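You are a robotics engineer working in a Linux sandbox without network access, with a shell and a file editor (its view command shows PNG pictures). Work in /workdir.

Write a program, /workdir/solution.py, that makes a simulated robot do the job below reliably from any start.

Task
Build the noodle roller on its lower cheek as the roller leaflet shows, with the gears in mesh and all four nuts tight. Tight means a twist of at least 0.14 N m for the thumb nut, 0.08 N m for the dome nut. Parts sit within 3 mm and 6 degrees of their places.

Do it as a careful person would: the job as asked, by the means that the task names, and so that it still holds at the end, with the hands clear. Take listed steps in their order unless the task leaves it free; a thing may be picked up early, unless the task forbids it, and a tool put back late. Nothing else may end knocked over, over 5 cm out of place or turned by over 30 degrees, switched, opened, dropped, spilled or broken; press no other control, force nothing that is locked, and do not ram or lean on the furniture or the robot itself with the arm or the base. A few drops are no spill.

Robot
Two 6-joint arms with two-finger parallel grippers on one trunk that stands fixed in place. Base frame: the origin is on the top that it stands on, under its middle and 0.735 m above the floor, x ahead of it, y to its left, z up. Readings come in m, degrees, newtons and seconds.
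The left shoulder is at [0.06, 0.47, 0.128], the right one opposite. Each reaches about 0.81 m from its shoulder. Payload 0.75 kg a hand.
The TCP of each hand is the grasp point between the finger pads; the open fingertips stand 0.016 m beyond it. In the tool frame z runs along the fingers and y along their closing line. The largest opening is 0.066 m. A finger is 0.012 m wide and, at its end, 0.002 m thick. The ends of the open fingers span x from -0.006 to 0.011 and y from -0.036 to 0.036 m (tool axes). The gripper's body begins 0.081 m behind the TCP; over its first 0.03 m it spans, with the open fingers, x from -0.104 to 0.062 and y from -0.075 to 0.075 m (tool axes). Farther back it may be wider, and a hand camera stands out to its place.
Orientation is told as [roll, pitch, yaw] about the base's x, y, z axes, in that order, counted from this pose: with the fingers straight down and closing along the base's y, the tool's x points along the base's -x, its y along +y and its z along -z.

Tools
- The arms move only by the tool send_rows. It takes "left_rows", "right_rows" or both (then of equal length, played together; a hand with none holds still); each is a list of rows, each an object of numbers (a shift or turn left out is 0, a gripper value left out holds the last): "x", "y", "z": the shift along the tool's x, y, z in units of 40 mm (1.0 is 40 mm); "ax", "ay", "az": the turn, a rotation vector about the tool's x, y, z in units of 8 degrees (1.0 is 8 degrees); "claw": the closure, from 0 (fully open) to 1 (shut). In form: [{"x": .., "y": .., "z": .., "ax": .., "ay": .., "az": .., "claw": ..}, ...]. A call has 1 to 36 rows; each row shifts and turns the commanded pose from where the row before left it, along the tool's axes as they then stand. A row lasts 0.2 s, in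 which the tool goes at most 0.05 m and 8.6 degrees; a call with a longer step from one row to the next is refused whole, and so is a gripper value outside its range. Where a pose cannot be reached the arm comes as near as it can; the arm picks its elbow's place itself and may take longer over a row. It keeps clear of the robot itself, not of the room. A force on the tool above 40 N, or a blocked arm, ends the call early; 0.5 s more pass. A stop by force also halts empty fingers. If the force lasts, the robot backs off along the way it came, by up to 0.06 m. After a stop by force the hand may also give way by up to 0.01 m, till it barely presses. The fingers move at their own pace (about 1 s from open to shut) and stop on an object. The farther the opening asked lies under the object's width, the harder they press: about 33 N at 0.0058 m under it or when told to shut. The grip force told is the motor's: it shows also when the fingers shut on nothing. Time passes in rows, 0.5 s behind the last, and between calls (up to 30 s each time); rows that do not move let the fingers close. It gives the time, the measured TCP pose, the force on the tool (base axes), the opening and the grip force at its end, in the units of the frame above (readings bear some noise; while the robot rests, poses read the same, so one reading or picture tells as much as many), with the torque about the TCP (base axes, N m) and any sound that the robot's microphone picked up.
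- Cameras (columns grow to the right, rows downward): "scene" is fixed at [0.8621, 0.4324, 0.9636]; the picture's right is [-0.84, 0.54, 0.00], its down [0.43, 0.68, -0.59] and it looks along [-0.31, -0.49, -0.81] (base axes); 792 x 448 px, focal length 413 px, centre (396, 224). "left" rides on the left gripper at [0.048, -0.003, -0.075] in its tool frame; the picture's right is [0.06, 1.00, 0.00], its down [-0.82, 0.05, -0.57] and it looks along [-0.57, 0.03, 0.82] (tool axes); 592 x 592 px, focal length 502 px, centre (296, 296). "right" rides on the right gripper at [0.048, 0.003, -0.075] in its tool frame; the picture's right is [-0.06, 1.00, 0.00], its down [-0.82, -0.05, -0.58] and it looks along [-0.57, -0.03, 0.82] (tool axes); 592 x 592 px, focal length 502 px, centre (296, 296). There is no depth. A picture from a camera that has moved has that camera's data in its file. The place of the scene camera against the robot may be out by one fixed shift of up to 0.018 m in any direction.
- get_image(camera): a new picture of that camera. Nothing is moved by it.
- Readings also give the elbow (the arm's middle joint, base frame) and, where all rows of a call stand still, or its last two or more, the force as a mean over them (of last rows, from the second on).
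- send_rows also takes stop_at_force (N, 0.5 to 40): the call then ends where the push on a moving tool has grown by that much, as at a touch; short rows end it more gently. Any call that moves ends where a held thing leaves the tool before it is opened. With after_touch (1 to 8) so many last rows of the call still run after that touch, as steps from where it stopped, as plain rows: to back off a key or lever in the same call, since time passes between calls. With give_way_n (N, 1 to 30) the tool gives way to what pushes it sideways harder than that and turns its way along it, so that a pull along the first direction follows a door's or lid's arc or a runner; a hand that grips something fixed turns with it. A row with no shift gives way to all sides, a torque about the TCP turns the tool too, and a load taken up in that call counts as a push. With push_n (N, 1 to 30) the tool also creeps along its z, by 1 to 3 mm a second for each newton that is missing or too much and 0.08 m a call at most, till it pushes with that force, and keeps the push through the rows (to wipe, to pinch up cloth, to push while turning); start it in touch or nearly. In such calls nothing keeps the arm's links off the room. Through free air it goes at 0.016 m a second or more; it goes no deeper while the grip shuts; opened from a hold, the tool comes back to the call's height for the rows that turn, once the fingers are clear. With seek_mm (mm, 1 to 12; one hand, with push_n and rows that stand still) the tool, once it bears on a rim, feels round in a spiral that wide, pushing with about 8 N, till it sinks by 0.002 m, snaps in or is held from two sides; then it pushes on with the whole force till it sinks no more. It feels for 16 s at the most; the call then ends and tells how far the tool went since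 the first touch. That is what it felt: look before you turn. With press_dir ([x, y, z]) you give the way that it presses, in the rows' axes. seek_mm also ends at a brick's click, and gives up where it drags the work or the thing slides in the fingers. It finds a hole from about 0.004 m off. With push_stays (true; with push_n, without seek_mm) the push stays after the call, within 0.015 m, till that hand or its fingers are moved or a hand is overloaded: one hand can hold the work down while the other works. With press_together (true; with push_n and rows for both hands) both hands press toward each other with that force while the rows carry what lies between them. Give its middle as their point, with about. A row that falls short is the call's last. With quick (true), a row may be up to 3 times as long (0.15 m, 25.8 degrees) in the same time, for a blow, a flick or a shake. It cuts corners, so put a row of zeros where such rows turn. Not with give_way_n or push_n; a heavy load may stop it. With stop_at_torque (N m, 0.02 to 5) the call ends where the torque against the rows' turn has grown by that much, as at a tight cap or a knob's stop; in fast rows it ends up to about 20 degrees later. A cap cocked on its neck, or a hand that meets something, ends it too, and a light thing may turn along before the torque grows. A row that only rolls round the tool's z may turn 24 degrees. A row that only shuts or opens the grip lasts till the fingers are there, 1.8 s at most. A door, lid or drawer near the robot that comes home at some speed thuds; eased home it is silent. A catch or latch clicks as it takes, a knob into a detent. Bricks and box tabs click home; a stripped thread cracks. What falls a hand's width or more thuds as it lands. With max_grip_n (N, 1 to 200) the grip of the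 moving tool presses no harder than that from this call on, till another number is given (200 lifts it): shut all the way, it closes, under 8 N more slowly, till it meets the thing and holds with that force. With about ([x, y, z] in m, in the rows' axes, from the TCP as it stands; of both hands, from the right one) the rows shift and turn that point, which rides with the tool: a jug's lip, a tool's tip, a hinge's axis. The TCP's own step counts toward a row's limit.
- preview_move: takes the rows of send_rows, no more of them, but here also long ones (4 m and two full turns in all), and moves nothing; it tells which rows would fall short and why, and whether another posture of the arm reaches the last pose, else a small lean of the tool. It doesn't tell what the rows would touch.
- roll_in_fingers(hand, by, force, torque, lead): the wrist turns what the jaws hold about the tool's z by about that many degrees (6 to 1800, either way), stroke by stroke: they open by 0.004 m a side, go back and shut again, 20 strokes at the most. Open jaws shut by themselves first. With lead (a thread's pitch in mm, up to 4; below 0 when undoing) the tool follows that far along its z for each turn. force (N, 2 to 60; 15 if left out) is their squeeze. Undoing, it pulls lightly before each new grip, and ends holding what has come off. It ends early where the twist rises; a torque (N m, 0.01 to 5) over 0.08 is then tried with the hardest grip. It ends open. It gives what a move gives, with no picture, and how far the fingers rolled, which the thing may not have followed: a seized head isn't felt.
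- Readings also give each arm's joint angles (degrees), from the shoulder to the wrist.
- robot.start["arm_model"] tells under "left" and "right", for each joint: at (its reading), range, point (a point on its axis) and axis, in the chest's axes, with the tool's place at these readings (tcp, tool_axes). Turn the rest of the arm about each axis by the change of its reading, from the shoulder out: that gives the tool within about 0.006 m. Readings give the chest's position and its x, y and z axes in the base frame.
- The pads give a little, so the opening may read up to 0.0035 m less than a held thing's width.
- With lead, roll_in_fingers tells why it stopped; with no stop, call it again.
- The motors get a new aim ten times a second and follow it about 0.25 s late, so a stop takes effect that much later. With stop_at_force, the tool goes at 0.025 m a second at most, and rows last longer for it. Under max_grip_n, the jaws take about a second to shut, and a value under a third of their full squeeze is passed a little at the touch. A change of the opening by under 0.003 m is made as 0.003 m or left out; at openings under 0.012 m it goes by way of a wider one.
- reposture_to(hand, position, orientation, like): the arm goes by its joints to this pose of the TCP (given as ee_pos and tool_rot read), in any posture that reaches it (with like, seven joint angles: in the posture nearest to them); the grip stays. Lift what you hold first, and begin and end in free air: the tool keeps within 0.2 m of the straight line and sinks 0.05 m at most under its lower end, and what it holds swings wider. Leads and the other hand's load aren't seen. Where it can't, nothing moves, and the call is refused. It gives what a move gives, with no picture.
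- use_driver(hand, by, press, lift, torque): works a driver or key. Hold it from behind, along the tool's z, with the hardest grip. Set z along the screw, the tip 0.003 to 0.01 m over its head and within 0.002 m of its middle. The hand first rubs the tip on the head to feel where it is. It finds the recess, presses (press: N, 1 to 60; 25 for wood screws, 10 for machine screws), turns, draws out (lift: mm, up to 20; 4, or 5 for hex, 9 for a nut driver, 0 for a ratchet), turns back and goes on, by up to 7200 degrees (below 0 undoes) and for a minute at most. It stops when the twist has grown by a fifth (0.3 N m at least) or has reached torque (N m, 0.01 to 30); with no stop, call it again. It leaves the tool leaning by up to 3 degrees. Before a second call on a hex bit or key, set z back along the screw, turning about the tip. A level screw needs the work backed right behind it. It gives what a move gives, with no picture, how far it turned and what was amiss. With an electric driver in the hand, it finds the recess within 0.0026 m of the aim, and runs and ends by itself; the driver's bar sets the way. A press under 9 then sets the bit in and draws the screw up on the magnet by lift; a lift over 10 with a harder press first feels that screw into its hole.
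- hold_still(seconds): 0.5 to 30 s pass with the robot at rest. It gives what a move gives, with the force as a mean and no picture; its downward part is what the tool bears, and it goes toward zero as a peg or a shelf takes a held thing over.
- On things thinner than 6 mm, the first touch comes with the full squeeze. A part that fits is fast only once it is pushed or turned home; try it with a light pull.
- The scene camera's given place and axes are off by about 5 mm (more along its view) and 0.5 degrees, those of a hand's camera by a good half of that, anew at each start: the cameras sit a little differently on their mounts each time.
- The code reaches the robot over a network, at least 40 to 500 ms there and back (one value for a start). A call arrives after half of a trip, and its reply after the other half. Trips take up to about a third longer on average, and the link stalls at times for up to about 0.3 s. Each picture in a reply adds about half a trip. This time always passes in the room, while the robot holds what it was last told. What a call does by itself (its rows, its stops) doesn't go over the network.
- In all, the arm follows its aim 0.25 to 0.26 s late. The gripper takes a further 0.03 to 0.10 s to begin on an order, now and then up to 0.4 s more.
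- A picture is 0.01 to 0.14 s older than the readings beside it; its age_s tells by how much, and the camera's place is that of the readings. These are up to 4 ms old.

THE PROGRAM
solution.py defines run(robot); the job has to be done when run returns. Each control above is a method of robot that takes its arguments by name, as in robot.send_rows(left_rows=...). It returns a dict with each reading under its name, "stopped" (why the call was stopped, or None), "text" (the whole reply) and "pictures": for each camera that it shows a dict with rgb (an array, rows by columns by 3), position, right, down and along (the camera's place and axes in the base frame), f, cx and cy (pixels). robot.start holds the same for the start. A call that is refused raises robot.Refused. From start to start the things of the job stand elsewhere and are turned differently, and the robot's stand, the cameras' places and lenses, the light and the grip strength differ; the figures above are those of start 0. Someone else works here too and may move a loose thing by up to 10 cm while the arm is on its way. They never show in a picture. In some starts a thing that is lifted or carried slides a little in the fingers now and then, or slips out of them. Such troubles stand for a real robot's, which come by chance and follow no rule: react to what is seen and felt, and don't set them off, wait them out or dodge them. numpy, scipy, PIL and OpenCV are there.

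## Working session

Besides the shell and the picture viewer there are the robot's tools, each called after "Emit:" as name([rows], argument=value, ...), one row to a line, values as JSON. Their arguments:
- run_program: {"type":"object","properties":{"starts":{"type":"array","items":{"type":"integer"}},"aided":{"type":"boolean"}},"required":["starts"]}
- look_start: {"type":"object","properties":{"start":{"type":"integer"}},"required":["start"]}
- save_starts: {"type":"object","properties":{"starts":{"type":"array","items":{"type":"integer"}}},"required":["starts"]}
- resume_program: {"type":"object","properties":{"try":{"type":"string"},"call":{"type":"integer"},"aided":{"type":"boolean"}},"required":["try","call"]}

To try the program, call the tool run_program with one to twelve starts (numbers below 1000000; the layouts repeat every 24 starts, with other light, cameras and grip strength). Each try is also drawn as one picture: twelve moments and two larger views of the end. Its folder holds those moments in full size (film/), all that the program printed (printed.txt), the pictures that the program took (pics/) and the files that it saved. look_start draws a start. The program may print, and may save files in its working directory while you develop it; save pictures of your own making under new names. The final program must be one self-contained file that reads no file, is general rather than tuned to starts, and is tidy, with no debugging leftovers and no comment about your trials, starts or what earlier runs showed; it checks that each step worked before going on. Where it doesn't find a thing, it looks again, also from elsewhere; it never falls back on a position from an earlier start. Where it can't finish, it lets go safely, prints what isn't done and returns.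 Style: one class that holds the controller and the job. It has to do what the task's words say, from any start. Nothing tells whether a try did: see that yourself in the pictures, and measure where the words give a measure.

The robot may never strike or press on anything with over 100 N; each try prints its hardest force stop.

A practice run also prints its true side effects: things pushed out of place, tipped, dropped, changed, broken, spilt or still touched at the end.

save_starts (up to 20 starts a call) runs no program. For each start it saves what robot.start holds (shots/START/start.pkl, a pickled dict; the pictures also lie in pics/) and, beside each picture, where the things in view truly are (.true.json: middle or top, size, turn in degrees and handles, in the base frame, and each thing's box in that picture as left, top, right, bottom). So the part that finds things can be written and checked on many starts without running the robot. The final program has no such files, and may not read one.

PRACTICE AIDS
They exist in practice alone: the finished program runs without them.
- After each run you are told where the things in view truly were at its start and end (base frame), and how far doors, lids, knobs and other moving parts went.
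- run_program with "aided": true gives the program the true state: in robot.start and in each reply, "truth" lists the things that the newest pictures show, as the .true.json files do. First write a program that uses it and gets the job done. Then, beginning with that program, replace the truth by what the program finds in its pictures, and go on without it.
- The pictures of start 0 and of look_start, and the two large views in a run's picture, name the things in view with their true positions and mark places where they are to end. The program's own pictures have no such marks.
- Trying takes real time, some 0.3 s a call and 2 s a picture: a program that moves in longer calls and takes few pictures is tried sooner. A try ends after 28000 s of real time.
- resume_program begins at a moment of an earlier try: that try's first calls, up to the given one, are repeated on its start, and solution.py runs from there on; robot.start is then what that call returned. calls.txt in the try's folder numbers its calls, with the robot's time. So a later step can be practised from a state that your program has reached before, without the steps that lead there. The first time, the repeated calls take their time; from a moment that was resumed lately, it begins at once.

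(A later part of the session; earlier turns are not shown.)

```bash
cd /workdir && cat exp/full.py && cat dev/build.sh && cat src/h_nuts.py src/i_job.py
```

```text
CAP = 215
RES = {}
def run(robot):
    try:
        if START in RES: job = RESUME(robot, RES[START]); job.in_work = []
        else:
            job = RollerBuilder(Spy(robot)); job.find_bench()
            for arm in job.arms.values(): job.survey(arm)
            job.detect(job.views); LOG(job.missing())
        job.build()
        LOG('DONE')
    except (Exception, Capped): LOG(_tb.format_exc())
    CHECK(job, 'end'); job.withdraw()
#!/bin/bash
# build.sh [experiment.py]  -> solution.py (without argument: the final file, LOG lines stripped)
cd /workdir
if [ -n "$1" ]; then cat src/*.py dev/hooks.py "$1" > solution.py; else cat src/*.py | grep -v '^ *LOG(' > solution.py; fi
python3 -m py_compile solution.py && wc -l solution.py

    # ------------------------------------------------------------ screwing

    def wrist_torque(self, arm):
        """How hard the wrist is turning clockwise."""
        return -forward(arm, arm.told)[:3, 2] @ self.reply[f"{arm.hand}_torque"]

    def nut_height(self, arm, nut):
        """Sees how far above its seat the nut stands."""
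        height = (nut.home - nut.seat.pose)[2, 3]
        nut.pose = shift(z=height) @ self.seat_pose(nut)
        share = self.inspect(arm, nut)
        off = (nut.pose - self.seat_pose(nut))[:3, 3]
        LOG('height', off * 1e3, 'was %.1f' % ((nut.home - nut.seat.pose)[2, 3] * 1e3))
        if share < 0.3 or norm(off[:2]) > 3 * MM or off[2] < -6 * MM:
            raise self.lost(nut) if height > THREAD_START else Trouble(f"the {nut.kind} is not seen on its thread")
        nut.home = shift(z=max(off[2], 0)) @ nut.seat.pose
        return max(off[2], 0)

    def begin_stroke(self, nut, stance, height, firm=False):
        """Brings the open jaws round the nut, ready for a stroke, and returns that stroke."""
        arm = stance.arm
        stroke = self.stroke(nut, stance, height, self.obstacles(arm, nut), firm)
        if not stroke.length:
            raise Trouble(f"there is no room to turn the {nut.kind}")
        swung_back = about(self.seat_pose(nut)[:3, 3], spin("z", -stroke.first))
        start = (swung_back if firm else shift(z=-stance.rise)) @ stroke.tool
        depth = (inverse(start) @ self.tool(arm))[2, 3]
        if depth < -7 * MM:
            self.open_for(arm, start, THREADS[nut.kind].width)
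            self.settle(arm, start @ shift(z=depth))
        self.glide(arm, start, 16 * MM)
        self.settle(arm, start)
        LOG('stroke', '%d %d' % (stroke.first, stroke.last), 'bite %.1f' % (stroke.worth / stroke.length * 1e3 - 10), 'q3 %d' % arm.told[2], 'rise %.1f' % (stance.rise * 1e3))
        return stroke

    def nut_centre(self, arm, nut, height=0):
        """The middle of the nut's gripped band, in the tool's frame."""
        return placed(inverse(self.tool(arm)) @ self.seat_pose(nut), (0, 0, height + THREADS[nut.kind].top - 4.5 * MM))

    def swing(self, arm, centre, angle, push=0):
        """Swings the hand clockwise round the upright through a point of the tool."""
        tool = self.tool(arm)
        self.glide(arm, about(placed(tool, centre), spin("z", -angle)) @ tool, 14 * MM, centre, push)

    def start_thread(self, nut, stance, height):
        """Gives the nut its first quarter turn, upright and lightly pressed down, so that it neither cocks nor lifts.

        The hand leans a little further for this, which bends the elbow and so steadies it.
        """
        arm, thread = stance.arm, THREADS[nut.kind]
        further = spin("y", np.clip(60 * stance.attitude[2, 0], -7, 7))
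        steady = Record(arm=arm, attitude=stance.attitude @ further, rise=0)
        length = self.stroke(nut, steady, height + MM, self.obstacles(arm, nut), firm=True).length
        self.begin_stroke(nut, stance, height + MM)
        self.jaws(arm, thread.width + JAW_PLAY)
        for _ in range(min(4, round(96 / length)) if length else 0):
            stroke = self.begin_stroke(nut, steady, height + MM, firm=True)
            self.jaws(arm, thread.width - 3.5 * MM, max_grip_n=8)
            centre = self.nut_centre(arm, nut, height)
            self.swing(arm, centre, stroke.length, push=2)
            LOG(' start', 'T%d' % (1e3 * self.wrist_torque(arm)), 'w%.1f' % (arm.width * 1e3), arm.squeeze, (placed(self.tool(arm), centre) - placed(self.seat_pose(nut), (0, 0, height + thread.top - 4.5 * MM))) * 1e3)
            self.jaws(arm, thread.width + JAW_PLAY, max_grip_n=200)

    def run_down(self, nut, stance, height):
        """Turns the nut some way down with a light grip; tells whether it should be on its seat by now.

        The jaws shut only a little below its width, so they cannot shove it if they lose it.
        """
        arm, thread = stance.arm, THREADS[nut.kind]
        target = height - 3 * MM if height > THREAD_START else -0.3 * MM
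        stroke, rises = self.begin_stroke(nut, stance, max(target, 0)), []
        aim = self.aim_for(arm, self.solve(arm, shift(z=-stance.rise) @ stroke.tool))
        first, last = aim @ spin("z", [stroke.first, stroke.last])
        while height > target and len(rises) < 16:
            self.send(arm, [thread.width + JAW_PLAY, first, thread.width - 3.5 * MM, last], max_grip_n=8)
            strayed = (self.tool(arm) - stroke.tool)[:3, 3]
            if arm.squeeze < 1 and not rises:
                raise self.lost(nut)
            rises.append(strayed[2])
            LOG(' roll T%d' % (1e3 * self.wrist_torque(arm)), 'w%.1f' % (arm.width * 1e3), self.reply[arm.hand + '_grip_force'], strayed * 1e3)
            if arm.squeeze < 1 or arm.width < thread.width - 2.3 * MM:
                break
            height += stance.attitude[2, 2] * thread.pitch * stroke.length / 360
            nut.home = shift(z=max(height, 0)) @ nut.seat.pose
            if abs(sum(rises[-2:])) > 6 * MM or norm(strayed[:2]) > 3 * MM:
                break
        stance.rise = np.clip(stance.rise + sum(rises) / (len(rises) + 2), -2 * MM, 3 * MM)
        self.send(arm, [thread.width + JAW_PLAY, aim @ spin("z", stroke.first / 3)], max_grip_n=200)
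        stance.drags.append(0.01 - self.wrist_torque(arm))
        return height <= 0

    @staticmethod
    def is_tight(twists, wanted):
        """Whether the last of these noisy readings show a twist; the fewer they are, the more they must exceed it."""
        counts = np.arange(1, len(twists) + 1)
        margins = np.where(counts < 48, 0.17 / np.sqrt(counts), 0)
        return (np.cumsum(twists[::-1]) / counts > wanted + margins)[1:].any()

    def tighten(self, nut, stance):
        """Twists the nut with the hardest grip; tells whether it has come tight."""
        arm, thread, twists = stance.arm, THREADS[nut.kind], stance.twists
        for _ in range(4):
            stroke, turned, tight = self.begin_stroke(nut, stance, 0, firm=True), 0, False
            self.jaws(arm, thread.width - JAW_PLAY)
            centre = self.nut_centre(arm, nut)
            while not tight and turned < stroke.length and arm.width > thread.width - 3 * MM:
                step = min(5 if sum(twists[-2:]) > thread.twist else 8, stroke.length - turned + 2)
                self.swing(arm, centre, step)
                if turned:
                    twists.append((self.wrist_torque(arm) - np.median(stance.drags)) / -stance.attitude[2, 2])
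                LOG(' twist %d - %d' % (self.wrist_torque(arm) * 1e3, np.median(stance.drags) * 1e3), 'w%.1f' % (arm.width * 1e3), (placed(self.tool(arm), centre) - placed(self.seat_pose(nut), (0, 0, thread.top - 4.5 * MM))) * 1e3)
                turned, tight = turned + step, self.is_tight(twists, thread.twist)
            self.jaws(arm, thread.width + JAW_PLAY)
            if tight or turned < stroke.length:
                break
        return tight

    def hold_knob(self, hold, nut):
        arm, (crank,) = hold.arm, self.fitted("crank")
        self.make_way(arm, crank.pose @ hold.tool)
        self.open_for(arm, crank.pose @ hold.tool, KNOB.width)
        self.travel(arm, self.solve(arm, shift(z=LIFT) @ crank.pose @ hold.tool))
        self.nut_height(arm, nut)
        self.glide(arm, shift(z=3 * MM) @ crank.pose @ hold.tool)
        self.settle(arm, crank.pose @ hold.tool)
        self.jaws(arm, 0, max_grip_n=12)
        if abs(arm.width - KNOB.width) > 3 * MM:
            raise Trouble("the fingers missed the crank's knob")
        self.glide(arm, self.tool(arm), push=0)

    def leave_knob(self, arm, nut):
        self.jaws(arm, KNOB.width + JAW_PLAY, max_grip_n=200)
        self.make_way(arm, *shift(z=[0, LIFT]) @ self.tool(arm))
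        self.glide(arm, shift(z=LIFT) @ self.tool(arm))
        self.nut_height(arm, nut)

    def aim_crank(self, nut, aside=0):
        """Swings the crank by its knob to where the leaflet shows it, or so many degrees aside from there."""
        def swing():
            angle = np.clip(wrapped(yaw_of(crank.seat.pose) + aside - yaw_of(crank.home)), -22, 22)
            knobs = (crank.pose @ spin("z", [0, angle]) @ shift(*KNOB.centre))[:, :3, 3]
            return angle, shift(*knobs[1] - knobs[0])

        (crank,) = self.fitted("crank")
        for _ in range(8):
            angle, motion = swing()
            LOG('crank off %.1f' % angle)
            if abs(angle) < (6 if aside else 3):
                return
            at_end = solids_at(inverse(motion), self.solids(crank))
            hold = min((self.knob_hold(arm, at_end) for arm in self.arms.values()), key=lambda hold: hold.cost)
            if hold.cost == np.inf:
                break
            self.hold_knob(hold, nut)
            angle, motion = swing()
            self.glide(hold.arm, motion @ self.tool(hold.arm), 3 * MM, push=0)
            for part in self.fitted():
                if part.kind in TURNING:
                    part.home = part.home @ spin("z", angle * np.sign(part.home[1, 3]))
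            self.leave_knob(hold.arm, nut)
        raise Trouble("the crank cannot be turned to its place")

    def make_room(self, nut):
        """The stance for turning a nut; a crank that cramps the hands badly is first swung aside."""
        stance = self.nut_stance(nut)
        if nut.kind == "dome nut":
            aside = self.handier_crank(nut, stance.cost - SWING_COST * (1 + len(self.failures)))
            LOG('aside', aside, stance.cost)
            if aside is not None:
                self.aim_crank(nut, aside)
                stance = self.nut_stance(nut)
        if stance.arm is None:
            raise Trouble(f"there is no room to turn the {nut.kind}")
        return stance

    def screw(self, nut):
        """Runs a nut down its thread and tightens it; for the dome nut, the other hand keeps the crank from turning."""
        stance = self.make_room(nut)
        arm, height = stance.arm, (nut.home - nut.seat.pose)[2, 3]
        tool = self.over_nut(nut, stance.attitude, height, 8 * MM)
        LOG('screw', arm.hand, '%d' % (180 - tilt_of(tool)), 'c%d' % stance.cost)
        if stance.hold:
            self.hold_knob(stance.hold, nut)
        else:
            self.make_way(arm, *tool @ spin("z", (-135, -45, 45, 135)))
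        self.jaws(arm, THREADS[nut.kind].width + JAW_PLAY, max_grip_n=200)
        self.travel(arm, self.solve(arm, tool @ shift(z=-HOVER)))
        heights, seated = [], False
        while True:
            if stance.hold and stance.hold.arm.width < KNOB.width - 3 * MM:
                raise Trouble("the crank's knob has slipped out of the fingers")
            heights.append(self.nut_height(arm, nut))
            if len(heights) > 7 and min(heights[-7:]) > min(heights[:-7]) - 0.3 * MM:
                raise Trouble(f"the {nut.kind} does not come tight")
            try:
                if len(heights) == 1 and heights[0] > THREAD_START:
                    self.start_thread(nut, stance, heights[0])
                if seated and heights[-1] < 0.8 * MM and self.tighten(nut, stance):
                    break
                seated = self.run_down(nut, stance, heights[-1])
            except Trouble:
                if not any(words in self.reply["text"] for words in ("left the tool", "out of reach")):
                    raise
                self.jaws(arm, THREADS[nut.kind].width + JAW_PLAY, max_grip_n=200)
                self.regain(arm)
        self.glide(arm, tool @ shift(z=-HOVER))
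        if self.nut_height(arm, nut) > 1.5 * MM:
            raise Trouble(f"the {nut.kind} has jammed above its seat")
        nut.home, nut.tight = nut.seat.pose, True
        if stance.hold:
            self.leave_knob(stance.hold.arm, nut)

    # ------------------------------------------------------------ the sequence

    def recover(self):
        """After a mishap: frees both hands, and sees where the part in work has got to."""
        for arm in self.arms.values():
            part, arm.friction, arm.doubt = arm.held, np.zeros((6, 2)), FRICTION_DOUBT
            if part:
                self.jaws(arm, 0)
                part.pose = self.tool(arm) @ part.grip
                if arm.width < 2 * MM:
                    arm.held = part.holder = None
            elif arm.squeeze > 2:
                self.jaws(arm, arm.width + JAW_PLAY)
            self.regain(arm)
        while self.in_work:
            part = self.in_work[0]
            if part.holder:
                self.put_aside(part.holder)
            elif part.home is None and not (part.seat and self.find_on_mate(part)):
                self.refind(part)
            self.in_work.pop(0)

    def open_seats(self):
        """The steps of the leaflet that are not done, in their order."""
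        done = [part.seat for part in self.fitted() if part.tight or part.kind not in THREADS]
        return [seat for seat in SEATS if all(seat is not other for other in done)]

    def first_of(self, seats):
        """The step to do next; the two lower bushes are fitted in the order that is the easier one."""
        def cost(first, second):
            plan = self.choose(first)
            if plan is None:
                return np.inf
            bush, lying = plan.part, plan.part.pose
            bush.pose = bush.home = first.pose
            sequel = self.choose(second)
            bush.pose, bush.home = lying, None
            LOG('order', plan.cost, sequel and sequel.cost)
            return plan.cost + (sequel.cost if sequel else HOPELESS)

        return seats[1] if len(seats) == len(SEATS) and cost(seats[1], seats[0]) < cost(*seats[:2]) else seats[0]

    def next_move(self, seat):
        plan = seat.kind == "upper cheek" and self.rescue() or self.choose(seat)
        if plan is None:
            self.search_bench(len(self.failures) + 1)
            plan = self.choose(seat)
        if plan is None:
            raise Trouble(f"no {seat.kind} is found within reach")
        return plan

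    def advance(self, seat):
        """Makes one move toward a step of the leaflet: a part is put in or put handier, or a nut is screwed down."""
        nuts = [part for part in self.fitted() if part.seat is seat]
        LOG(quiet=self.failures or CHECK(self, 'screw' if nuts else seat.kind))
        if nuts:
            self.screw(*nuts)
            return
        plan = self.next_move(seat)
        self.in_work = [plan.part]
        self.pick(plan)
        if plan.goal is None:
            self.insert(plan.arm)
        else:
            self.set_down(plan.arm, plan.goal @ plan.turn)
        self.in_work = []

    def build(self):
        """Works through the leaflet, trying anew after a mishap, and leaves the crank as the leaflet shows it."""
        troubled, moves = False, Counter()
        while True:
            try:
                if troubled:
                    self.recover()
                troubled, seats = False, self.open_seats()
                moves[len(seats)] += 1
                if not seats:
                    return self.aim_crank(*self.fitted("dome nut"))
                if moves[len(seats)] > MOST_MOVES:
                    break
                self.advance(self.first_of(seats))
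                if len(self.open_seats()) < len(seats):
                    self.failures = []
            except Exception:
                LOG('TROUBLE', WHY())
                self.failures.append(self.tool(self.last_moved))
                if len(self.failures) > MISHAPS:
                    raise
                troubled = True
        raise Trouble(f"the {seats[0].kind} cannot be brought to its seat")

    def withdraw(self):
        """Lets go of everything and takes both hands away."""
        for step in (self.recover, *[partial(self.park, arm) for arm in self.arms.values()] * 2):
            with suppress(Exception):
                step()

    def run(self):
        try:
            self.find_bench()
            for arm in self.arms.values():
                self.survey(arm)
            self.detect(self.views)
            self.build()
        except Exception as trouble:
            left_to_do = [seat.kind for seat in self.open_seats()] + ["setting the crank's direction"]
            print(f"Stopped: {trouble}. Not done: {', '.join(left_to_do)}.")
        self.withdraw()


def run(robot):
    RollerBuilder(robot).run()
```

```bash
cd /workdir && cp -r src src_027 && dev/build.sh exp/full.py && python3 dev/lint.py solution.py | head -20; rm -rf runs/*/pics; df -h /workdir | tail -1
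OMP_NUM_THREADS=1 DOME=16 L=TROUBLE timeout 500 python3 tmp/smoke.py 6 2>&1 | tail -5
```

```text
2619 solution.py
undefined set()
unused global ['__getattr__', '__init__', 'persistent_id', 'persistent_load', 'quiet']
__init__ {'SPY'}
persistent_load {'s'}
attr never read {None, 'capped'}
2620 lines; >120: 18 >125: 15 313
/dev/vda        252G  5.1G   77G   7% /
6 [True, True] calls 117 sim 289s cpu 37s
```

Emit:
run_program(starts=[91,92,93,94,95,96,98,100,102,104,106,109])

```text
start 91: the program ran to its end; ended at 2370 s after 1083 calls; force stops 0; side effects: none; picture: runs/027_start91/film.png
truly, at the start (base frame, m): bush middle [0.412, -0.323, 0.02], turned 162.0 degrees; bush middle [0.629, -0.38, 0.02], turned -43.0 degrees; bush middle [0.697, -0.235, 0.008], turned -91.0 degrees; upper cheek middle [0.476, 0.227, 0.031], turned 88.0 degrees; bush middle [0.561, -0.342, 0.02], turned 17.0 degrees; spacer sleeve middle [0.368, -0.226, 0.062], turned 88.0 degrees; short roller middle [0.46, -0.328, 0.081], turned 88.0 degrees; spacer sleeve middle [0.365, -0.346, 0.062], turned 88.0 degrees; gear middle [0.554, 0.006, 0.017], turned -41.0 degrees; long roller middle [0.462, -0.248, 0.094], turned 88.0 degrees; gear middle [0.66, 0.06, 0.017], turned -81.0 degrees; spacer sleeve middle [0.366, -0.286, 0.062], turned 88.0 degrees; crank middle [0.686, 0.314, 0.015], turned -72.0 degrees; thumb nut middle [0.611, -0.02, 0.02], turned -47.0 degrees; thumb nut middle [0.61, 0.147, 0.02], turned 35.0 degrees; thumb nut middle [0.398, 0.086, 0.02], turned 10.0 degrees
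truly, at the end (base frame, m): bush middle [0.408, -0.052, 0.13], turned -170.0 degrees; bush middle [0.409, -0.023, 0.021], turned 3.0 degrees; bush middle [0.409, -0.022, 0.13], turned -173.0 degrees; upper cheek middle [0.439, -0.038, 0.126], turned 88.0 degrees; bush middle [0.408, -0.052, 0.021], turned 82.0 degrees; spacer sleeve middle [0.467, -0.039, 0.071], turned 70.0 degrees; short roller middle [0.407, -0.052, 0.082], turned 103.0 degrees; spacer sleeve middle [0.406, -0.101, 0.071], turned 117.0 degrees; gear middle [0.407, -0.052, 0.144], turned -73.0 degrees; long roller middle [0.409, -0.022, 0.095], turned 83.0 degrees; gear middle [0.408, -0.022, 0.144], turned -94.0 degrees; spacer sleeve middle [0.411, 0.027, 0.071], turned 100.0 degrees; crank middle [0.381, -0.02, 0.171], turned 175.0 degrees; thumb nut middle [0.406, -0.101, 0.138], turned -140.0 degrees; thumb nut middle [0.467, -0.04, 0.138], turned -112.0 degrees; thumb nut middle [0.411, 0.027, 0.138], turned -115.0 degrees

start 92: the program ran to its end; ended at 1668 s after 891 calls; force stops 0; side effects: none; picture: runs/027_start92/film.png
truly, at the start (base frame, m): bush middle [0.571, 0.027, 0.02], turned 20.0 degrees; bush middle [0.521, -0.121, 0.02], turned 164.0 degrees; bush middle [0.554, -0.184, 0.02], turned -168.0 degrees; upper cheek middle [0.514, 0.309, 0.031], turned 88.0 degrees; bush middle [0.686, 0.167, 0.02], turned 48.0 degrees; spacer sleeve middle [0.406, -0.143, 0.062], turned 88.0 degrees; short roller middle [0.498, -0.246, 0.081], turned 88.0 degrees; spacer sleeve middle [0.402, -0.263, 0.062], turned 88.0 degrees; gear middle [0.682, 0.05, 0.017], turned -167.0 degrees; long roller middle [0.5, -0.166, 0.094], turned 88.0 degrees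; gear middle [0.385, 0.078, 0.017], turned -50.0 degrees; spacer sleeve middle [0.404, -0.203, 0.062], turned 88.0 degrees; crank middle [0.7, 0.343, 0.031], turned -86.0 degrees; thumb nut middle [0.557, 0.17, 0.02], turned 158.0 degrees; thumb nut middle [0.41, 0.342, 0.02], turned -66.0 degrees; thumb nut middle [0.414, 0.185, 0.02], turned 63.0 degrees
truly, at the end (base frame, m): bush middle [0.447, 0.059, 0.021], turned 3.0 degrees; bush middle [0.446, 0.03, 0.13], turned 160.0 degrees; bush middle [0.447, 0.059, 0.13], turned -163.0 degrees; upper cheek middle [0.478, 0.044, 0.126], turned 88.0 degrees; bush middle [0.446, 0.03, 0.021], turned 21.0 degrees; spacer sleeve middle [0.449, 0.109, 0.071], turned 77.0 degrees; short roller middle [0.446, 0.03, 0.082], turned 103.0 degrees; spacer sleeve middle [0.505, 0.043, 0.071], turned 87.0 degrees; gear middle [0.447, 0.059, 0.144], turned 173.0 degrees; long roller middle [0.446, 0.059, 0.095], turned 81.0 degrees; gear middle [0.446, 0.03, 0.144], turned -73.0 degrees; spacer sleeve middle [0.444, -0.019, 0.071], turned 75.0 degrees; crank middle [0.419, 0.061, 0.172], turned 175.0 degrees; thumb nut middle [0.504, 0.042, 0.138], turned 20.0 degrees; thumb nut middle [0.444, -0.019, 0.138], turned -172.0 degrees; thumb nut middle [0.449, 0.109, 0.138], turned -77.0 degrees

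start 93: the simulator could not run this start; take another

start 94: the program ran to its end; ended at 2683 s after 1408 calls; force stops 0; side effects: none; picture: runs/027_start94/film.png
truly, at the start (base frame, m): bush middle [0.48, -0.304, 0.02], turned -112.0 degrees; bush middle [0.583, 0.069, 0.02], turned -118.0 degrees; bush middle [0.578, -0.196, 0.02], turned 153.0 degrees; upper cheek middle [0.484, 0.307, 0.031], turned 87.0 degrees; bush middle [0.371, -0.084, 0.02], turned 168.0 degrees; spacer sleeve middle [0.365, -0.143, 0.062], turned 87.0 degrees; short roller middle [0.455, -0.247, 0.081], turned 87.0 degrees; spacer sleeve middle [0.359, -0.262, 0.062], turned 87.0 degrees; gear middle [0.668, 0.045, 0.013], turned -21.0 degrees; long roller middle [0.459, -0.167, 0.094], turned 87.0 degrees; gear middle [0.539, -0.042, 0.017], turned 96.0 degrees; spacer sleeve middle [0.362, -0.203, 0.062], turned 87.0 degrees; crank middle [0.612, 0.244, 0.031], turned -60.0 degrees; thumb nut middle [0.442, 0.192, 0.02], turned 81.0 degrees; thumb nut middle [0.644, 0.425, 0.011], turned 26.0 degrees; thumb nut middle [0.34, 0.425, 0.013], turned 84.0 degrees
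truly, at the end (base frame, m): bush middle [0.409, 0.03, 0.13], turned -46.0 degrees; bush middle [0.411, 0.059, 0.13], turned -129.0 degrees; bush middle [0.411, 0.059, 0.021], turned 179.0 degrees; upper cheek middle [0.441, 0.043, 0.126], turned 86.0 degrees; spacer sleeve middle [0.414, 0.109, 0.071], turned 59.0 degrees; short roller middle [0.409, 0.03, 0.082], turned 99.0 degrees; spacer sleeve middle [0.468, 0.041, 0.071], turned 79.0 degrees; gear middle [0.673, 0.04, 0.011], turned -29.0 degrees; long roller middle [0.411, 0.059, 0.095], turned 89.0 degrees; gear middle [0.409, 0.03, 0.144], turned 99.0 degrees; spacer sleeve middle [0.406, -0.019, 0.071], turned 92.0 degrees; crank middle [0.612, 0.244, 0.031], turned -60.0 degrees; thumb nut middle [0.468, 0.041, 0.138], turned -57.0 degrees; thumb nut middle [0.414, 0.108, 0.138], turned -160.0 degrees; thumb nut middle [0.406, -0.019, 0.138], turned 135.0 degrees; dome nut middle [0.47, -0.125, 0.021], turned -142.0 degrees

start 95: the simulator could not run this start; take another

start 96: the simulator could not run this start; take another

start 98: the program ran to its end; ended at 2734 s after 1455 calls; force stops 0; side effects: none; picture: runs/027_start98/film.png
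truly, at the start (base frame, m): bush middle [0.524, -0.142, 0.02], turned 125.0 degrees; bush middle [0.525, -0.422, 0.013], turned -178.0 degrees; bush middle [0.655, 0.046, 0.02], turned 76.0 degrees; upper cheek middle [0.54, 0.236, 0.031], turned 92.0 degrees; bush middle [0.736, -0.293, 0.02], turned 22.0 degrees; spacer sleeve middle [0.461, -0.222, 0.062], turned 92.0 degrees; short roller middle [0.559, -0.319, 0.081], turned 92.0 degrees; spacer sleeve middle [0.465, -0.342, 0.062], turned 92.0 degrees; gear middle [0.622, -0.152, 0.017], turned -80.0 degrees; long roller middle [0.556, -0.239, 0.094], turned 92.0 degrees; gear middle [0.462, 0.213, 0.017], turned -168.0 degrees; spacer sleeve middle [0.463, -0.282, 0.062], turned 92.0 degrees; crank middle [0.716, 0.159, 0.031], turned -132.0 degrees; thumb nut middle [0.465, 0.114, 0.02], turned -3.0 degrees; thumb nut middle [0.525, 0.398, 0.008], turned -87.0 degrees; thumb nut middle [0.477, 0.36, 0.014], turned 174.0 degrees
truly, at the end (base frame, m): bush middle [0.489, -0.045, 0.13], turned 139.0 degrees; bush middle [0.488, -0.016, 0.13], turned 71.0 degrees; upper cheek middle [0.52, -0.029, 0.126], turned 93.0 degrees; spacer sleeve middle [0.492, -0.094, 0.071], turned 92.0 degrees; short roller middle [0.489, -0.045, 0.082], turned 128.0 degrees; gear middle [0.489, -0.045, 0.144], turned -47.0 degrees; long roller middle [0.488, -0.016, 0.095], turned 60.0 degrees; gear middle [0.488, -0.016, 0.144], turned 64.0 degrees; spacer sleeve middle [0.547, -0.027, 0.071], turned 74.0 degrees; crank middle [0.464, -0.002, 0.171], turned 150.0 degrees; thumb nut middle [0.486, 0.033, 0.138], turned -126.0 degrees; thumb nut middle [0.492, -0.095, 0.138], turned -175.0 degrees; thumb nut middle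 [0.547, -0.028, 0.138], turned -63.0 degrees; dome nut middle [0.488, -0.016, 0.176], turned 29.0 degrees

start 100: the program ran to its end; ended at 1721 s after 976 calls; force stops 0; side effects: none; picture: runs/027_start100/film.png
truly, at the start (base frame, m): bush middle [0.349, -0.098, 0.02], turned 83.0 degrees; bush middle [0.629, -0.19, 0.02], turned 21.0 degrees; upper cheek middle [0.49, 0.302, 0.031], turned 86.0 degrees; bush middle [0.399, -0.257, 0.02], turned 85.0 degrees; spacer sleeve middle [0.366, -0.146, 0.062], turned 86.0 degrees; short roller middle [0.455, -0.252, 0.081], turned 86.0 degrees; spacer sleeve middle [0.359, -0.266, 0.062], turned 86.0 degrees; gear middle [0.625, 0.035, 0.017], turned 93.0 degrees; long roller middle [0.46, -0.172, 0.094], turned 86.0 degrees; gear middle [0.686, 0.352, 0.015], turned -105.0 degrees; spacer sleeve middle [0.363, -0.206, 0.062], turned 86.0 degrees; crank middle [0.652, 0.254, 0.031], turned 171.0 degrees; thumb nut middle [0.338, 0.295, 0.01], turned -51.0 degrees; thumb nut middle [0.55, 0.081, 0.02], turned 173.0 degrees; thumb nut middle [0.355, 0.372, 0.02], turned -167.0 degrees; dome nut middle [0.64, 0.184, 0.021], turned 8.0 degrees
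truly, at the end (base frame, m): bush middle [0.414, 0.055, 0.13], turned -7.0 degrees; bush middle [0.415, 0.055, 0.021], turned 127.0 degrees; bush middle [0.413, 0.026, 0.13], turned 55.0 degrees; upper cheek middle [0.445, 0.039, 0.126], turned 87.0 degrees; bush middle [0.413, 0.026, 0.021], turned 68.0 degrees; spacer sleeve middle [0.472, 0.037, 0.071], turned 85.0 degrees; short roller middle [0.413, 0.026, 0.082], turned 104.0 degrees; spacer sleeve middle [0.41, -0.023, 0.071], turned 106.0 degrees; gear middle [0.413, 0.026, 0.144], turned 19.0 degrees; long roller middle [0.415, 0.056, 0.095], turned 81.0 degrees; gear middle [0.414, 0.056, 0.144], turned 173.0 degrees; spacer sleeve middle [0.418, 0.105, 0.071], turned 64.0 degrees; crank middle [0.388, 0.058, 0.171], turned 175.0 degrees; thumb nut middle [0.41, -0.024, 0.138], turned -78.0 degrees; thumb nut middle [0.472, 0.037, 0.138], turned 52.0 degrees; thumb nut middle [0.418, 0.104, 0.138], turned 42.0 degrees

start 102: the simulator could not run this start; take another

start 104: the simulator could not run this start; take another

start 106: the program ran to its end; ended at 2166 s after 1053 calls; force stops 0; side effects: none; picture: runs/027_start106/film.png
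truly, at the start (base frame, m): bush middle [0.431, -0.196, 0.02], turned 70.0 degrees; bush middle [0.318, -0.437, 0.02], turned 149.0 degrees; bush middle [0.476, -0.458, 0.02], turned -146.0 degrees; upper cheek middle [0.464, 0.184, 0.031], turned 88.0 degrees; bush middle [0.523, -0.361, 0.02], turned -124.0 degrees; spacer sleeve middle [0.353, -0.268, 0.062], turned 88.0 degrees; short roller middle [0.445, -0.371, 0.081], turned 88.0 degrees; spacer sleeve middle [0.35, -0.388, 0.062], turned 88.0 degrees; gear middle [0.661, 0.266, 0.014], turned -79.0 degrees; long roller middle [0.448, -0.291, 0.094], turned 88.0 degrees; gear middle [0.578, 0.304, 0.013], turned 145.0 degrees; spacer sleeve middle [0.352, -0.328, 0.062], turned 88.0 degrees; crank middle [0.65, 0.212, 0.024], turned 176.0 degrees; thumb nut middle [0.359, -0.201, 0.02], turned -85.0 degrees; thumb nut middle [0.334, -0.071, 0.02], turned -163.0 degrees; thumb nut middle [0.576, 0.05, 0.02], turned 126.0 degrees
truly, at the end (base frame, m): bush middle [0.395, -0.094, 0.13], turned 88.0 degrees; bush middle [0.396, -0.065, 0.13], turned -154.0 degrees; bush middle [0.396, -0.065, 0.021], turned -77.0 degrees; upper cheek middle [0.427, -0.08, 0.126], turned 88.0 degrees; bush middle [0.395, -0.094, 0.021], turned -43.0 degrees; spacer sleeve middle [0.453, -0.081, 0.071], turned 96.0 degrees; short roller middle [0.395, -0.094, 0.082], turned 103.0 degrees; spacer sleeve middle [0.394, -0.143, 0.071], turned 116.0 degrees; gear middle [0.395, -0.094, 0.144], turned -162.0 degrees; long roller middle [0.395, -0.065, 0.095], turned 84.0 degrees; gear middle [0.395, -0.065, 0.144], turned -3.0 degrees; spacer sleeve middle [0.398, -0.015, 0.071], turned 137.0 degrees; crank middle [0.368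, -0.063, 0.171], turned 176.0 degrees; thumb nut middle [0.454, -0.081, 0.138], turned 159.0 degrees; thumb nut middle [0.397, -0.015, 0.138], turned 81.0 degrees; thumb nut middle [0.394, -0.143, 0.138], turned -3.0 degrees

start 109: the program ran to its end; ended at 1739 s after 990 calls; force stops 0; side effects: none; picture: runs/027_start109/film.png
truly, at the start (base frame, m): bush middle [0.569, -0.207, 0.02], turned -103.0 degrees; bush middle [0.577, -0.024, 0.02], turned -68.0 degrees; bush middle [0.497, -0.2, 0.02], turned -102.0 degrees; upper cheek middle [0.465, 0.219, 0.031], turned 87.0 degrees; bush middle [0.393, -0.255, 0.02], turned -48.0 degrees; spacer sleeve middle [0.348, -0.231, 0.062], turned 87.0 degrees; short roller middle [0.438, -0.336, 0.081], turned 87.0 degrees; spacer sleeve middle [0.343, -0.351, 0.062], turned 87.0 degrees; gear middle [0.364, 0.081, 0.017], turned 107.0 degrees; long roller middle [0.442, -0.256, 0.094], turned 87.0 degrees; gear middle [0.514, -0.129, 0.017], turned 172.0 degrees; spacer sleeve middle [0.345, -0.291, 0.062], turned 87.0 degrees; crank middle [0.624, 0.126, 0.031], turned -153.0 degrees; thumb nut middle [0.563, -0.075, 0.02], turned -113.0 degrees; thumb nut middle [0.382, 0.193, 0.02], turned -176.0 degrees; thumb nut middle [0.364, 0.351, 0.014], turned -178.0 degrees
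truly, at the end (base frame, m): bush middle [0.393, -0.027, 0.021], turned -51.0 degrees; bush middle [0.394, -0.027, 0.13], turned -60.0 degrees; upper cheek middle [0.425, -0.043, 0.126], turned 87.0 degrees; spacer sleeve middle [0.452, -0.045, 0.071], turned 68.0 degrees; short roller middle [0.393, -0.056, 0.082], turned 101.0 degrees; gear middle [0.394, -0.027, 0.144], turned 175.0 degrees; long roller middle [0.394, -0.027, 0.095], turned 87.0 degrees; gear middle [0.393, -0.056, 0.144], turned -164.0 degrees; spacer sleeve middle [0.397, 0.022, 0.071], turned 145.0 degrees; crank middle [0.366, -0.025, 0.172], turned 175.0 degrees; thumb nut middle [0.451, -0.045, 0.138], turned 127.0 degrees; thumb nut middle [0.396, 0.022, 0.138], turned 50.0 degrees; thumb nut middle [0.39, -0.106, 0.138], turned -80.0 degrees; dome nut middle [0.394, -0.027, 0.173], turned 100.0 degrees
```

```bash
cd /workdir; ls runs | grep 027; for d in runs/027_*; do echo == $d $(ls $d | tr '\n' ' ' | cut -c1-100); tail -1 $d/log.txt | cut -c1-150; done; grep -E 'TROUBLE|DONE|Error|ASSEMBLY|Capped' runs/027_*/log.txt | cut -c1-200 | head -70; free -m; dmesg 2>/dev/null | tail -5
```

```text
027_start100
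027_start102
027_start104
027_start106
027_start109
027_start91
027_start92
027_start93
027_start94
027_start95
027_start96
027_start98
== runs/027_start100 calls.pk calls.txt film film.png log.txt pics printed.txt solution.py state_124.pk state_153.pk stat
[974 1708s] CHECK end
== runs/027_start102 calls.pk log.txt pics printed.txt solution.py state_117.pk state_141.pk state_162.pk state_192.pk st
[909 1596s] CHECK crank
== runs/027_start104 calls.pk log.txt pics printed.txt solution.py state_117.pk state_148.pk state_177.pk state_206.pk st
[965 1678s] pick crank left L27 c6  [0.09 0.21 0.04] 0.77
== runs/027_start106 calls.pk calls.txt film film.png log.txt pics printed.txt solution.py state_1051.pk state_122.pk sta
[1051 2153s] CHECK end
== runs/027_start109 calls.pk calls.txt film film.png log.txt pics printed.txt solution.py state_119.pk state_146.pk stat
[988 1726s] CHECK end
== runs/027_start91 calls.pk calls.txt film film.png log.txt pics printed.txt solution.py state_1081.pk state_142.pk sta
[1081 2357s] CHECK end
== runs/027_start92 calls.pk calls.txt film film.png log.txt pics printed.txt solution.py state_117.pk state_141.pk stat
[889 1656s] CHECK end
== runs/027_start93 calls.pk log.txt pics printed.txt solution.py state_115.pk state_139.pk state_167.pk state_193.pk st
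[825 1479s] CHECK crank
== runs/027_start94 calls.pk calls.txt film film.png log.txt pics printed.txt solution.py state_118.pk state_1407.pk sta
[1407 2675s] CHECK end
== runs/027_start95 calls.pk log.txt pics printed.txt solution.py state_123.pk state_149.pk state_182.pk state_215.pk st
[933 1789s]  low 8 0 0.0 [-0.36  0.01  3.76]
== runs/027_start96 calls.pk log.txt pics printed.txt solution.py state_117.pk state_145.pk state_170.pk state_200.pk st
[802 1700s]  roll T98 w26.7 7.1 [ 0.44 -1.72 -1.11]
== runs/027_start98 calls.pk calls.txt film film.png log.txt pics printed.txt solution.py state_115.pk state_1154.pk sta
[1451 2720s] CHECK end
runs/027_start100/log.txt:[747 1289s] TROUBLE the gear is not where it was
runs/027_start100/log.txt:[974 1708s] DONE
runs/027_start104/log.txt:[890 1547s] TROUBLE the right arm reported: stopped in row 5 (right hand): the held thing left the tool; the commanded pose is now the measured one
runs/027_start106/log.txt:[1051 2153s] DONE
runs/027_start109/log.txt:[988 1726s] DONE
runs/027_start91/log.txt:[101 196s] TROUBLE the right arm reported: stopped in row 6 (right hand): the held thing left the tool; the commanded pose is now the measured one
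runs/027_start91/log.txt:[150 329s] TROUBLE the right arm reported: stopped in row 9 (right hand): the held thing left the tool; the commanded pose is now the measured one
runs/027_start91/log.txt:[1081 2357s] DONE
runs/027_start92/log.txt:[211 346s] ASSEMBLY 0.00 [-0.01 -0.11 -0.13 -0.55 -0.49  0.18]
runs/027_start92/log.txt:[889 1656s] DONE
runs/027_start94/log.txt:[648 1189s] ASSEMBLY 0.55 [-0.23 -0.11  0.12 -0.4  -0.32  0.01]
runs/027_start94/log.txt:[968 1926s] TROUBLE the fingers missed the gear
runs/027_start94/log.txt:[1063 2091s] TROUBLE no gear is found within reach
runs/027_start94/log.txt:[1149 2238s] TROUBLE no gear is found within reach
runs/027_start94/log.txt:[1235 2387s] TROUBLE no gear is found within reach
runs/027_start94/log.txt:[1321 2528s] TROUBLE no gear is found within reach
runs/027_start94/log.txt:[1407 2675s] TROUBLE no gear is found within reach
runs/027_start95/log.txt:[375 650s] TROUBLE the bush is not where it was
runs/027_start95/log.txt:[392 702s] TROUBLE the bush is not where it was
runs/027_start95/log.txt:[833 1589s] TROUBLE the fingers missed the gear
runs/027_start98/log.txt:    if _time.time() - _T0 > CAP * 60 and not s.__dict__.get('capped'): s.capped = 1; raise Capped('cap')
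runs/027_start98/log.txt:<run_path>.Capped: cap
               total        used        free      shared  buff/cache   available
Mem:            3984         393        3146          13         702        3591
Swap:              0           0           0
```

```bash
cd /workdir
for d in runs/027_*; do echo $d $(stat -c %y $d/log.txt | cut -c12-19) $(cat $d/printed.txt | tail -2 | cut -c1-200); done; rm -rf runs/*/pics; grep -n -v -E ' roll | twist | low ' runs/027_start94/log.txt | sed -n '/9[0-9][0-9] 1[78]/,$p' | cut -c1-170 | head -70
```

```text
runs/027_start100 21:36:05
runs/027_start102 21:08:48
runs/027_start104 21:08:45
runs/027_start106 22:02:01
runs/027_start109 21:35:19
runs/027_start91 22:05:26
runs/027_start92 21:27:53
runs/027_start93 20:28:46
runs/027_start94 21:37:27
runs/027_start95 20:48:50
runs/027_start96 20:45:09
runs/027_start98 22:58:17
426:[908 1810s] stroke -24 24 bite 10.0 q3 43 rise -0.4
433:[919 1828s] stroke -24 24 bite 10.0 q3 43 rise -0.4
439:[929 1841s] see [ 0.18  0.37  0.   -0.01  0.01 -0.09] 0.59 A [ 0.15 -0.1  -0.88  0.82 -0.45 -0.01] O [-0.23  0.29  0.07] M [-0.  0.]
440:[929 1841s] height [-0.3  -0.14 -0.08] was 0.0
441:[929 1841s] CHECK gear
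442:[933 1851s] pick gear right L-30 c3  [-0.34  0.26  0.02] 0.87
443:[944 1870s] grip gear [-0.08 -0.41 -0.05 -0.13 -0.1   0.02] 0.91 0.0322
444:[948 1877s] grip gear [-0.04  0.1  -0.03 -0.32  0.03  0.24] 0.80 0.0322
445:[948 1877s] see [-0.01 -0.    0.04  0.26 -0.01 -0.22] 0.88 A [-0.02 -0.16 -0.58  0.41 -1.   -0.46] O [-0.67 -0.24 -0.4 ] M [-0.33 -0.56]
448:[956 1891s] see [ 0.   -0.01  0.01  0.13 -0.   -0.15] 0.86 A [ 0.07 -0.14 -0.71  0.75 -0.47 -0.19] O [-0.39  0.39 -0.06] M [ 0.25 -0.16]
449:[956 1891s] seated gear [-0.48 -0.18 -0.17] yaw 0.1
450:[956 1891s] CHECK gear
451:[962 1915s] pick gear left L-75 c40 stage [ 0.02  1.21 -0.02] 0.55
452:[968 1926s] TROUBLE the fingers missed the gear
453:[978 1946s] confirm gear [-3.6  -7.59 -3.44  6.43 -5.43 -2.23] 0.83
454:[1063 2091s] confirm gear [-0.02 -0.39 -0.43 -0.05  0.16  0.11] 0.79
455:[1063 2091s] confirm dome nut [ 0.84  0.04 -0.04 -0.12  0.31 -1.09] 0.84
456:[1063 2091s] confirm crank [ 0.73 -0.04  0.19  0.62  0.33 -0.39] 0.71
457:[1063 2091s] TROUBLE no gear is found within reach
458:[1149 2238s] confirm gear [ 0.17  0.39  0.13 -0.02 -0.06 -0.03] 0.82
459:[1149 2238s] confirm dome nut [ 0.51 -2.15  0.36  0.31  0.04 -0.6 ] 0.78
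460:[1149 2238s] confirm crank [-0.6  -0.15 -0.33 -0.09 -0.09  0.3 ] 0.76
461:[1149 2238s] TROUBLE no gear is found within reach
462:[1235 2387s] confirm gear [-0.07 -0.47 -0.05  0.02 -0.06 -0.22] 0.80
463:[1235 2387s] confirm dome nut [-0.66 -0.93  0.33  0.25 -0.08 -0.86] 0.77
464:[1235 2387s] confirm crank [ 0.34  0.16  0.21 -0.14  0.08 -0.25] 0.73
465:[1235 2387s] TROUBLE no gear is found within reach
466:[1321 2528s] confirm gear [-0.29  0.22  0.04  0.11  0.07  0.36] 0.83
467:[1321 2528s] confirm dome nut [ 0.1   0.9   0.08 -0.06 -0.04 -0.83] 0.77
468:[1321 2528s] confirm crank [ 0.25 -0.71 -0.03  0.19  0.13  0.07] 0.74
469:[1321 2528s] TROUBLE no gear is found within reach
470:[1407 2675s] confirm gear [ 0.27 -0.05  0.08 -0.16 -0.1   0.06] 0.82
471:[1407 2675s] confirm dome nut [-1.   -1.26 -0.13  0.26 -0.03 -1.24] 0.76
472:[1407 2675s] confirm crank [-0.17  0.5  -0.07  0.08 -0.09  0.16] 0.82
473:[1407 2675s] TROUBLE no gear is found within reach
474:[1407 2675s] Traceback (most recent call last):
475:  File "solution.py", line 2616, in run
476:    job.build()
477:    ~~~~~~~~~^^
478:  File "solution.py", line 2503, in build
479:    self.advance(self.first_of(seats))
480:    ~~~~~~~~~~~~^^^^^^^^^^^^^^^^^^^^^^
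481:  File "solution.py", line 2481, in advance
482:    plan = self.next_move(seat)
483:  File "solution.py", line 2471, in next_move
484:    raise Trouble(f"no {seat.kind} is found within reach")
485:<run_path>.Trouble: no gear is found within reach
486:
487:[1407 2675s] CHECK end
```

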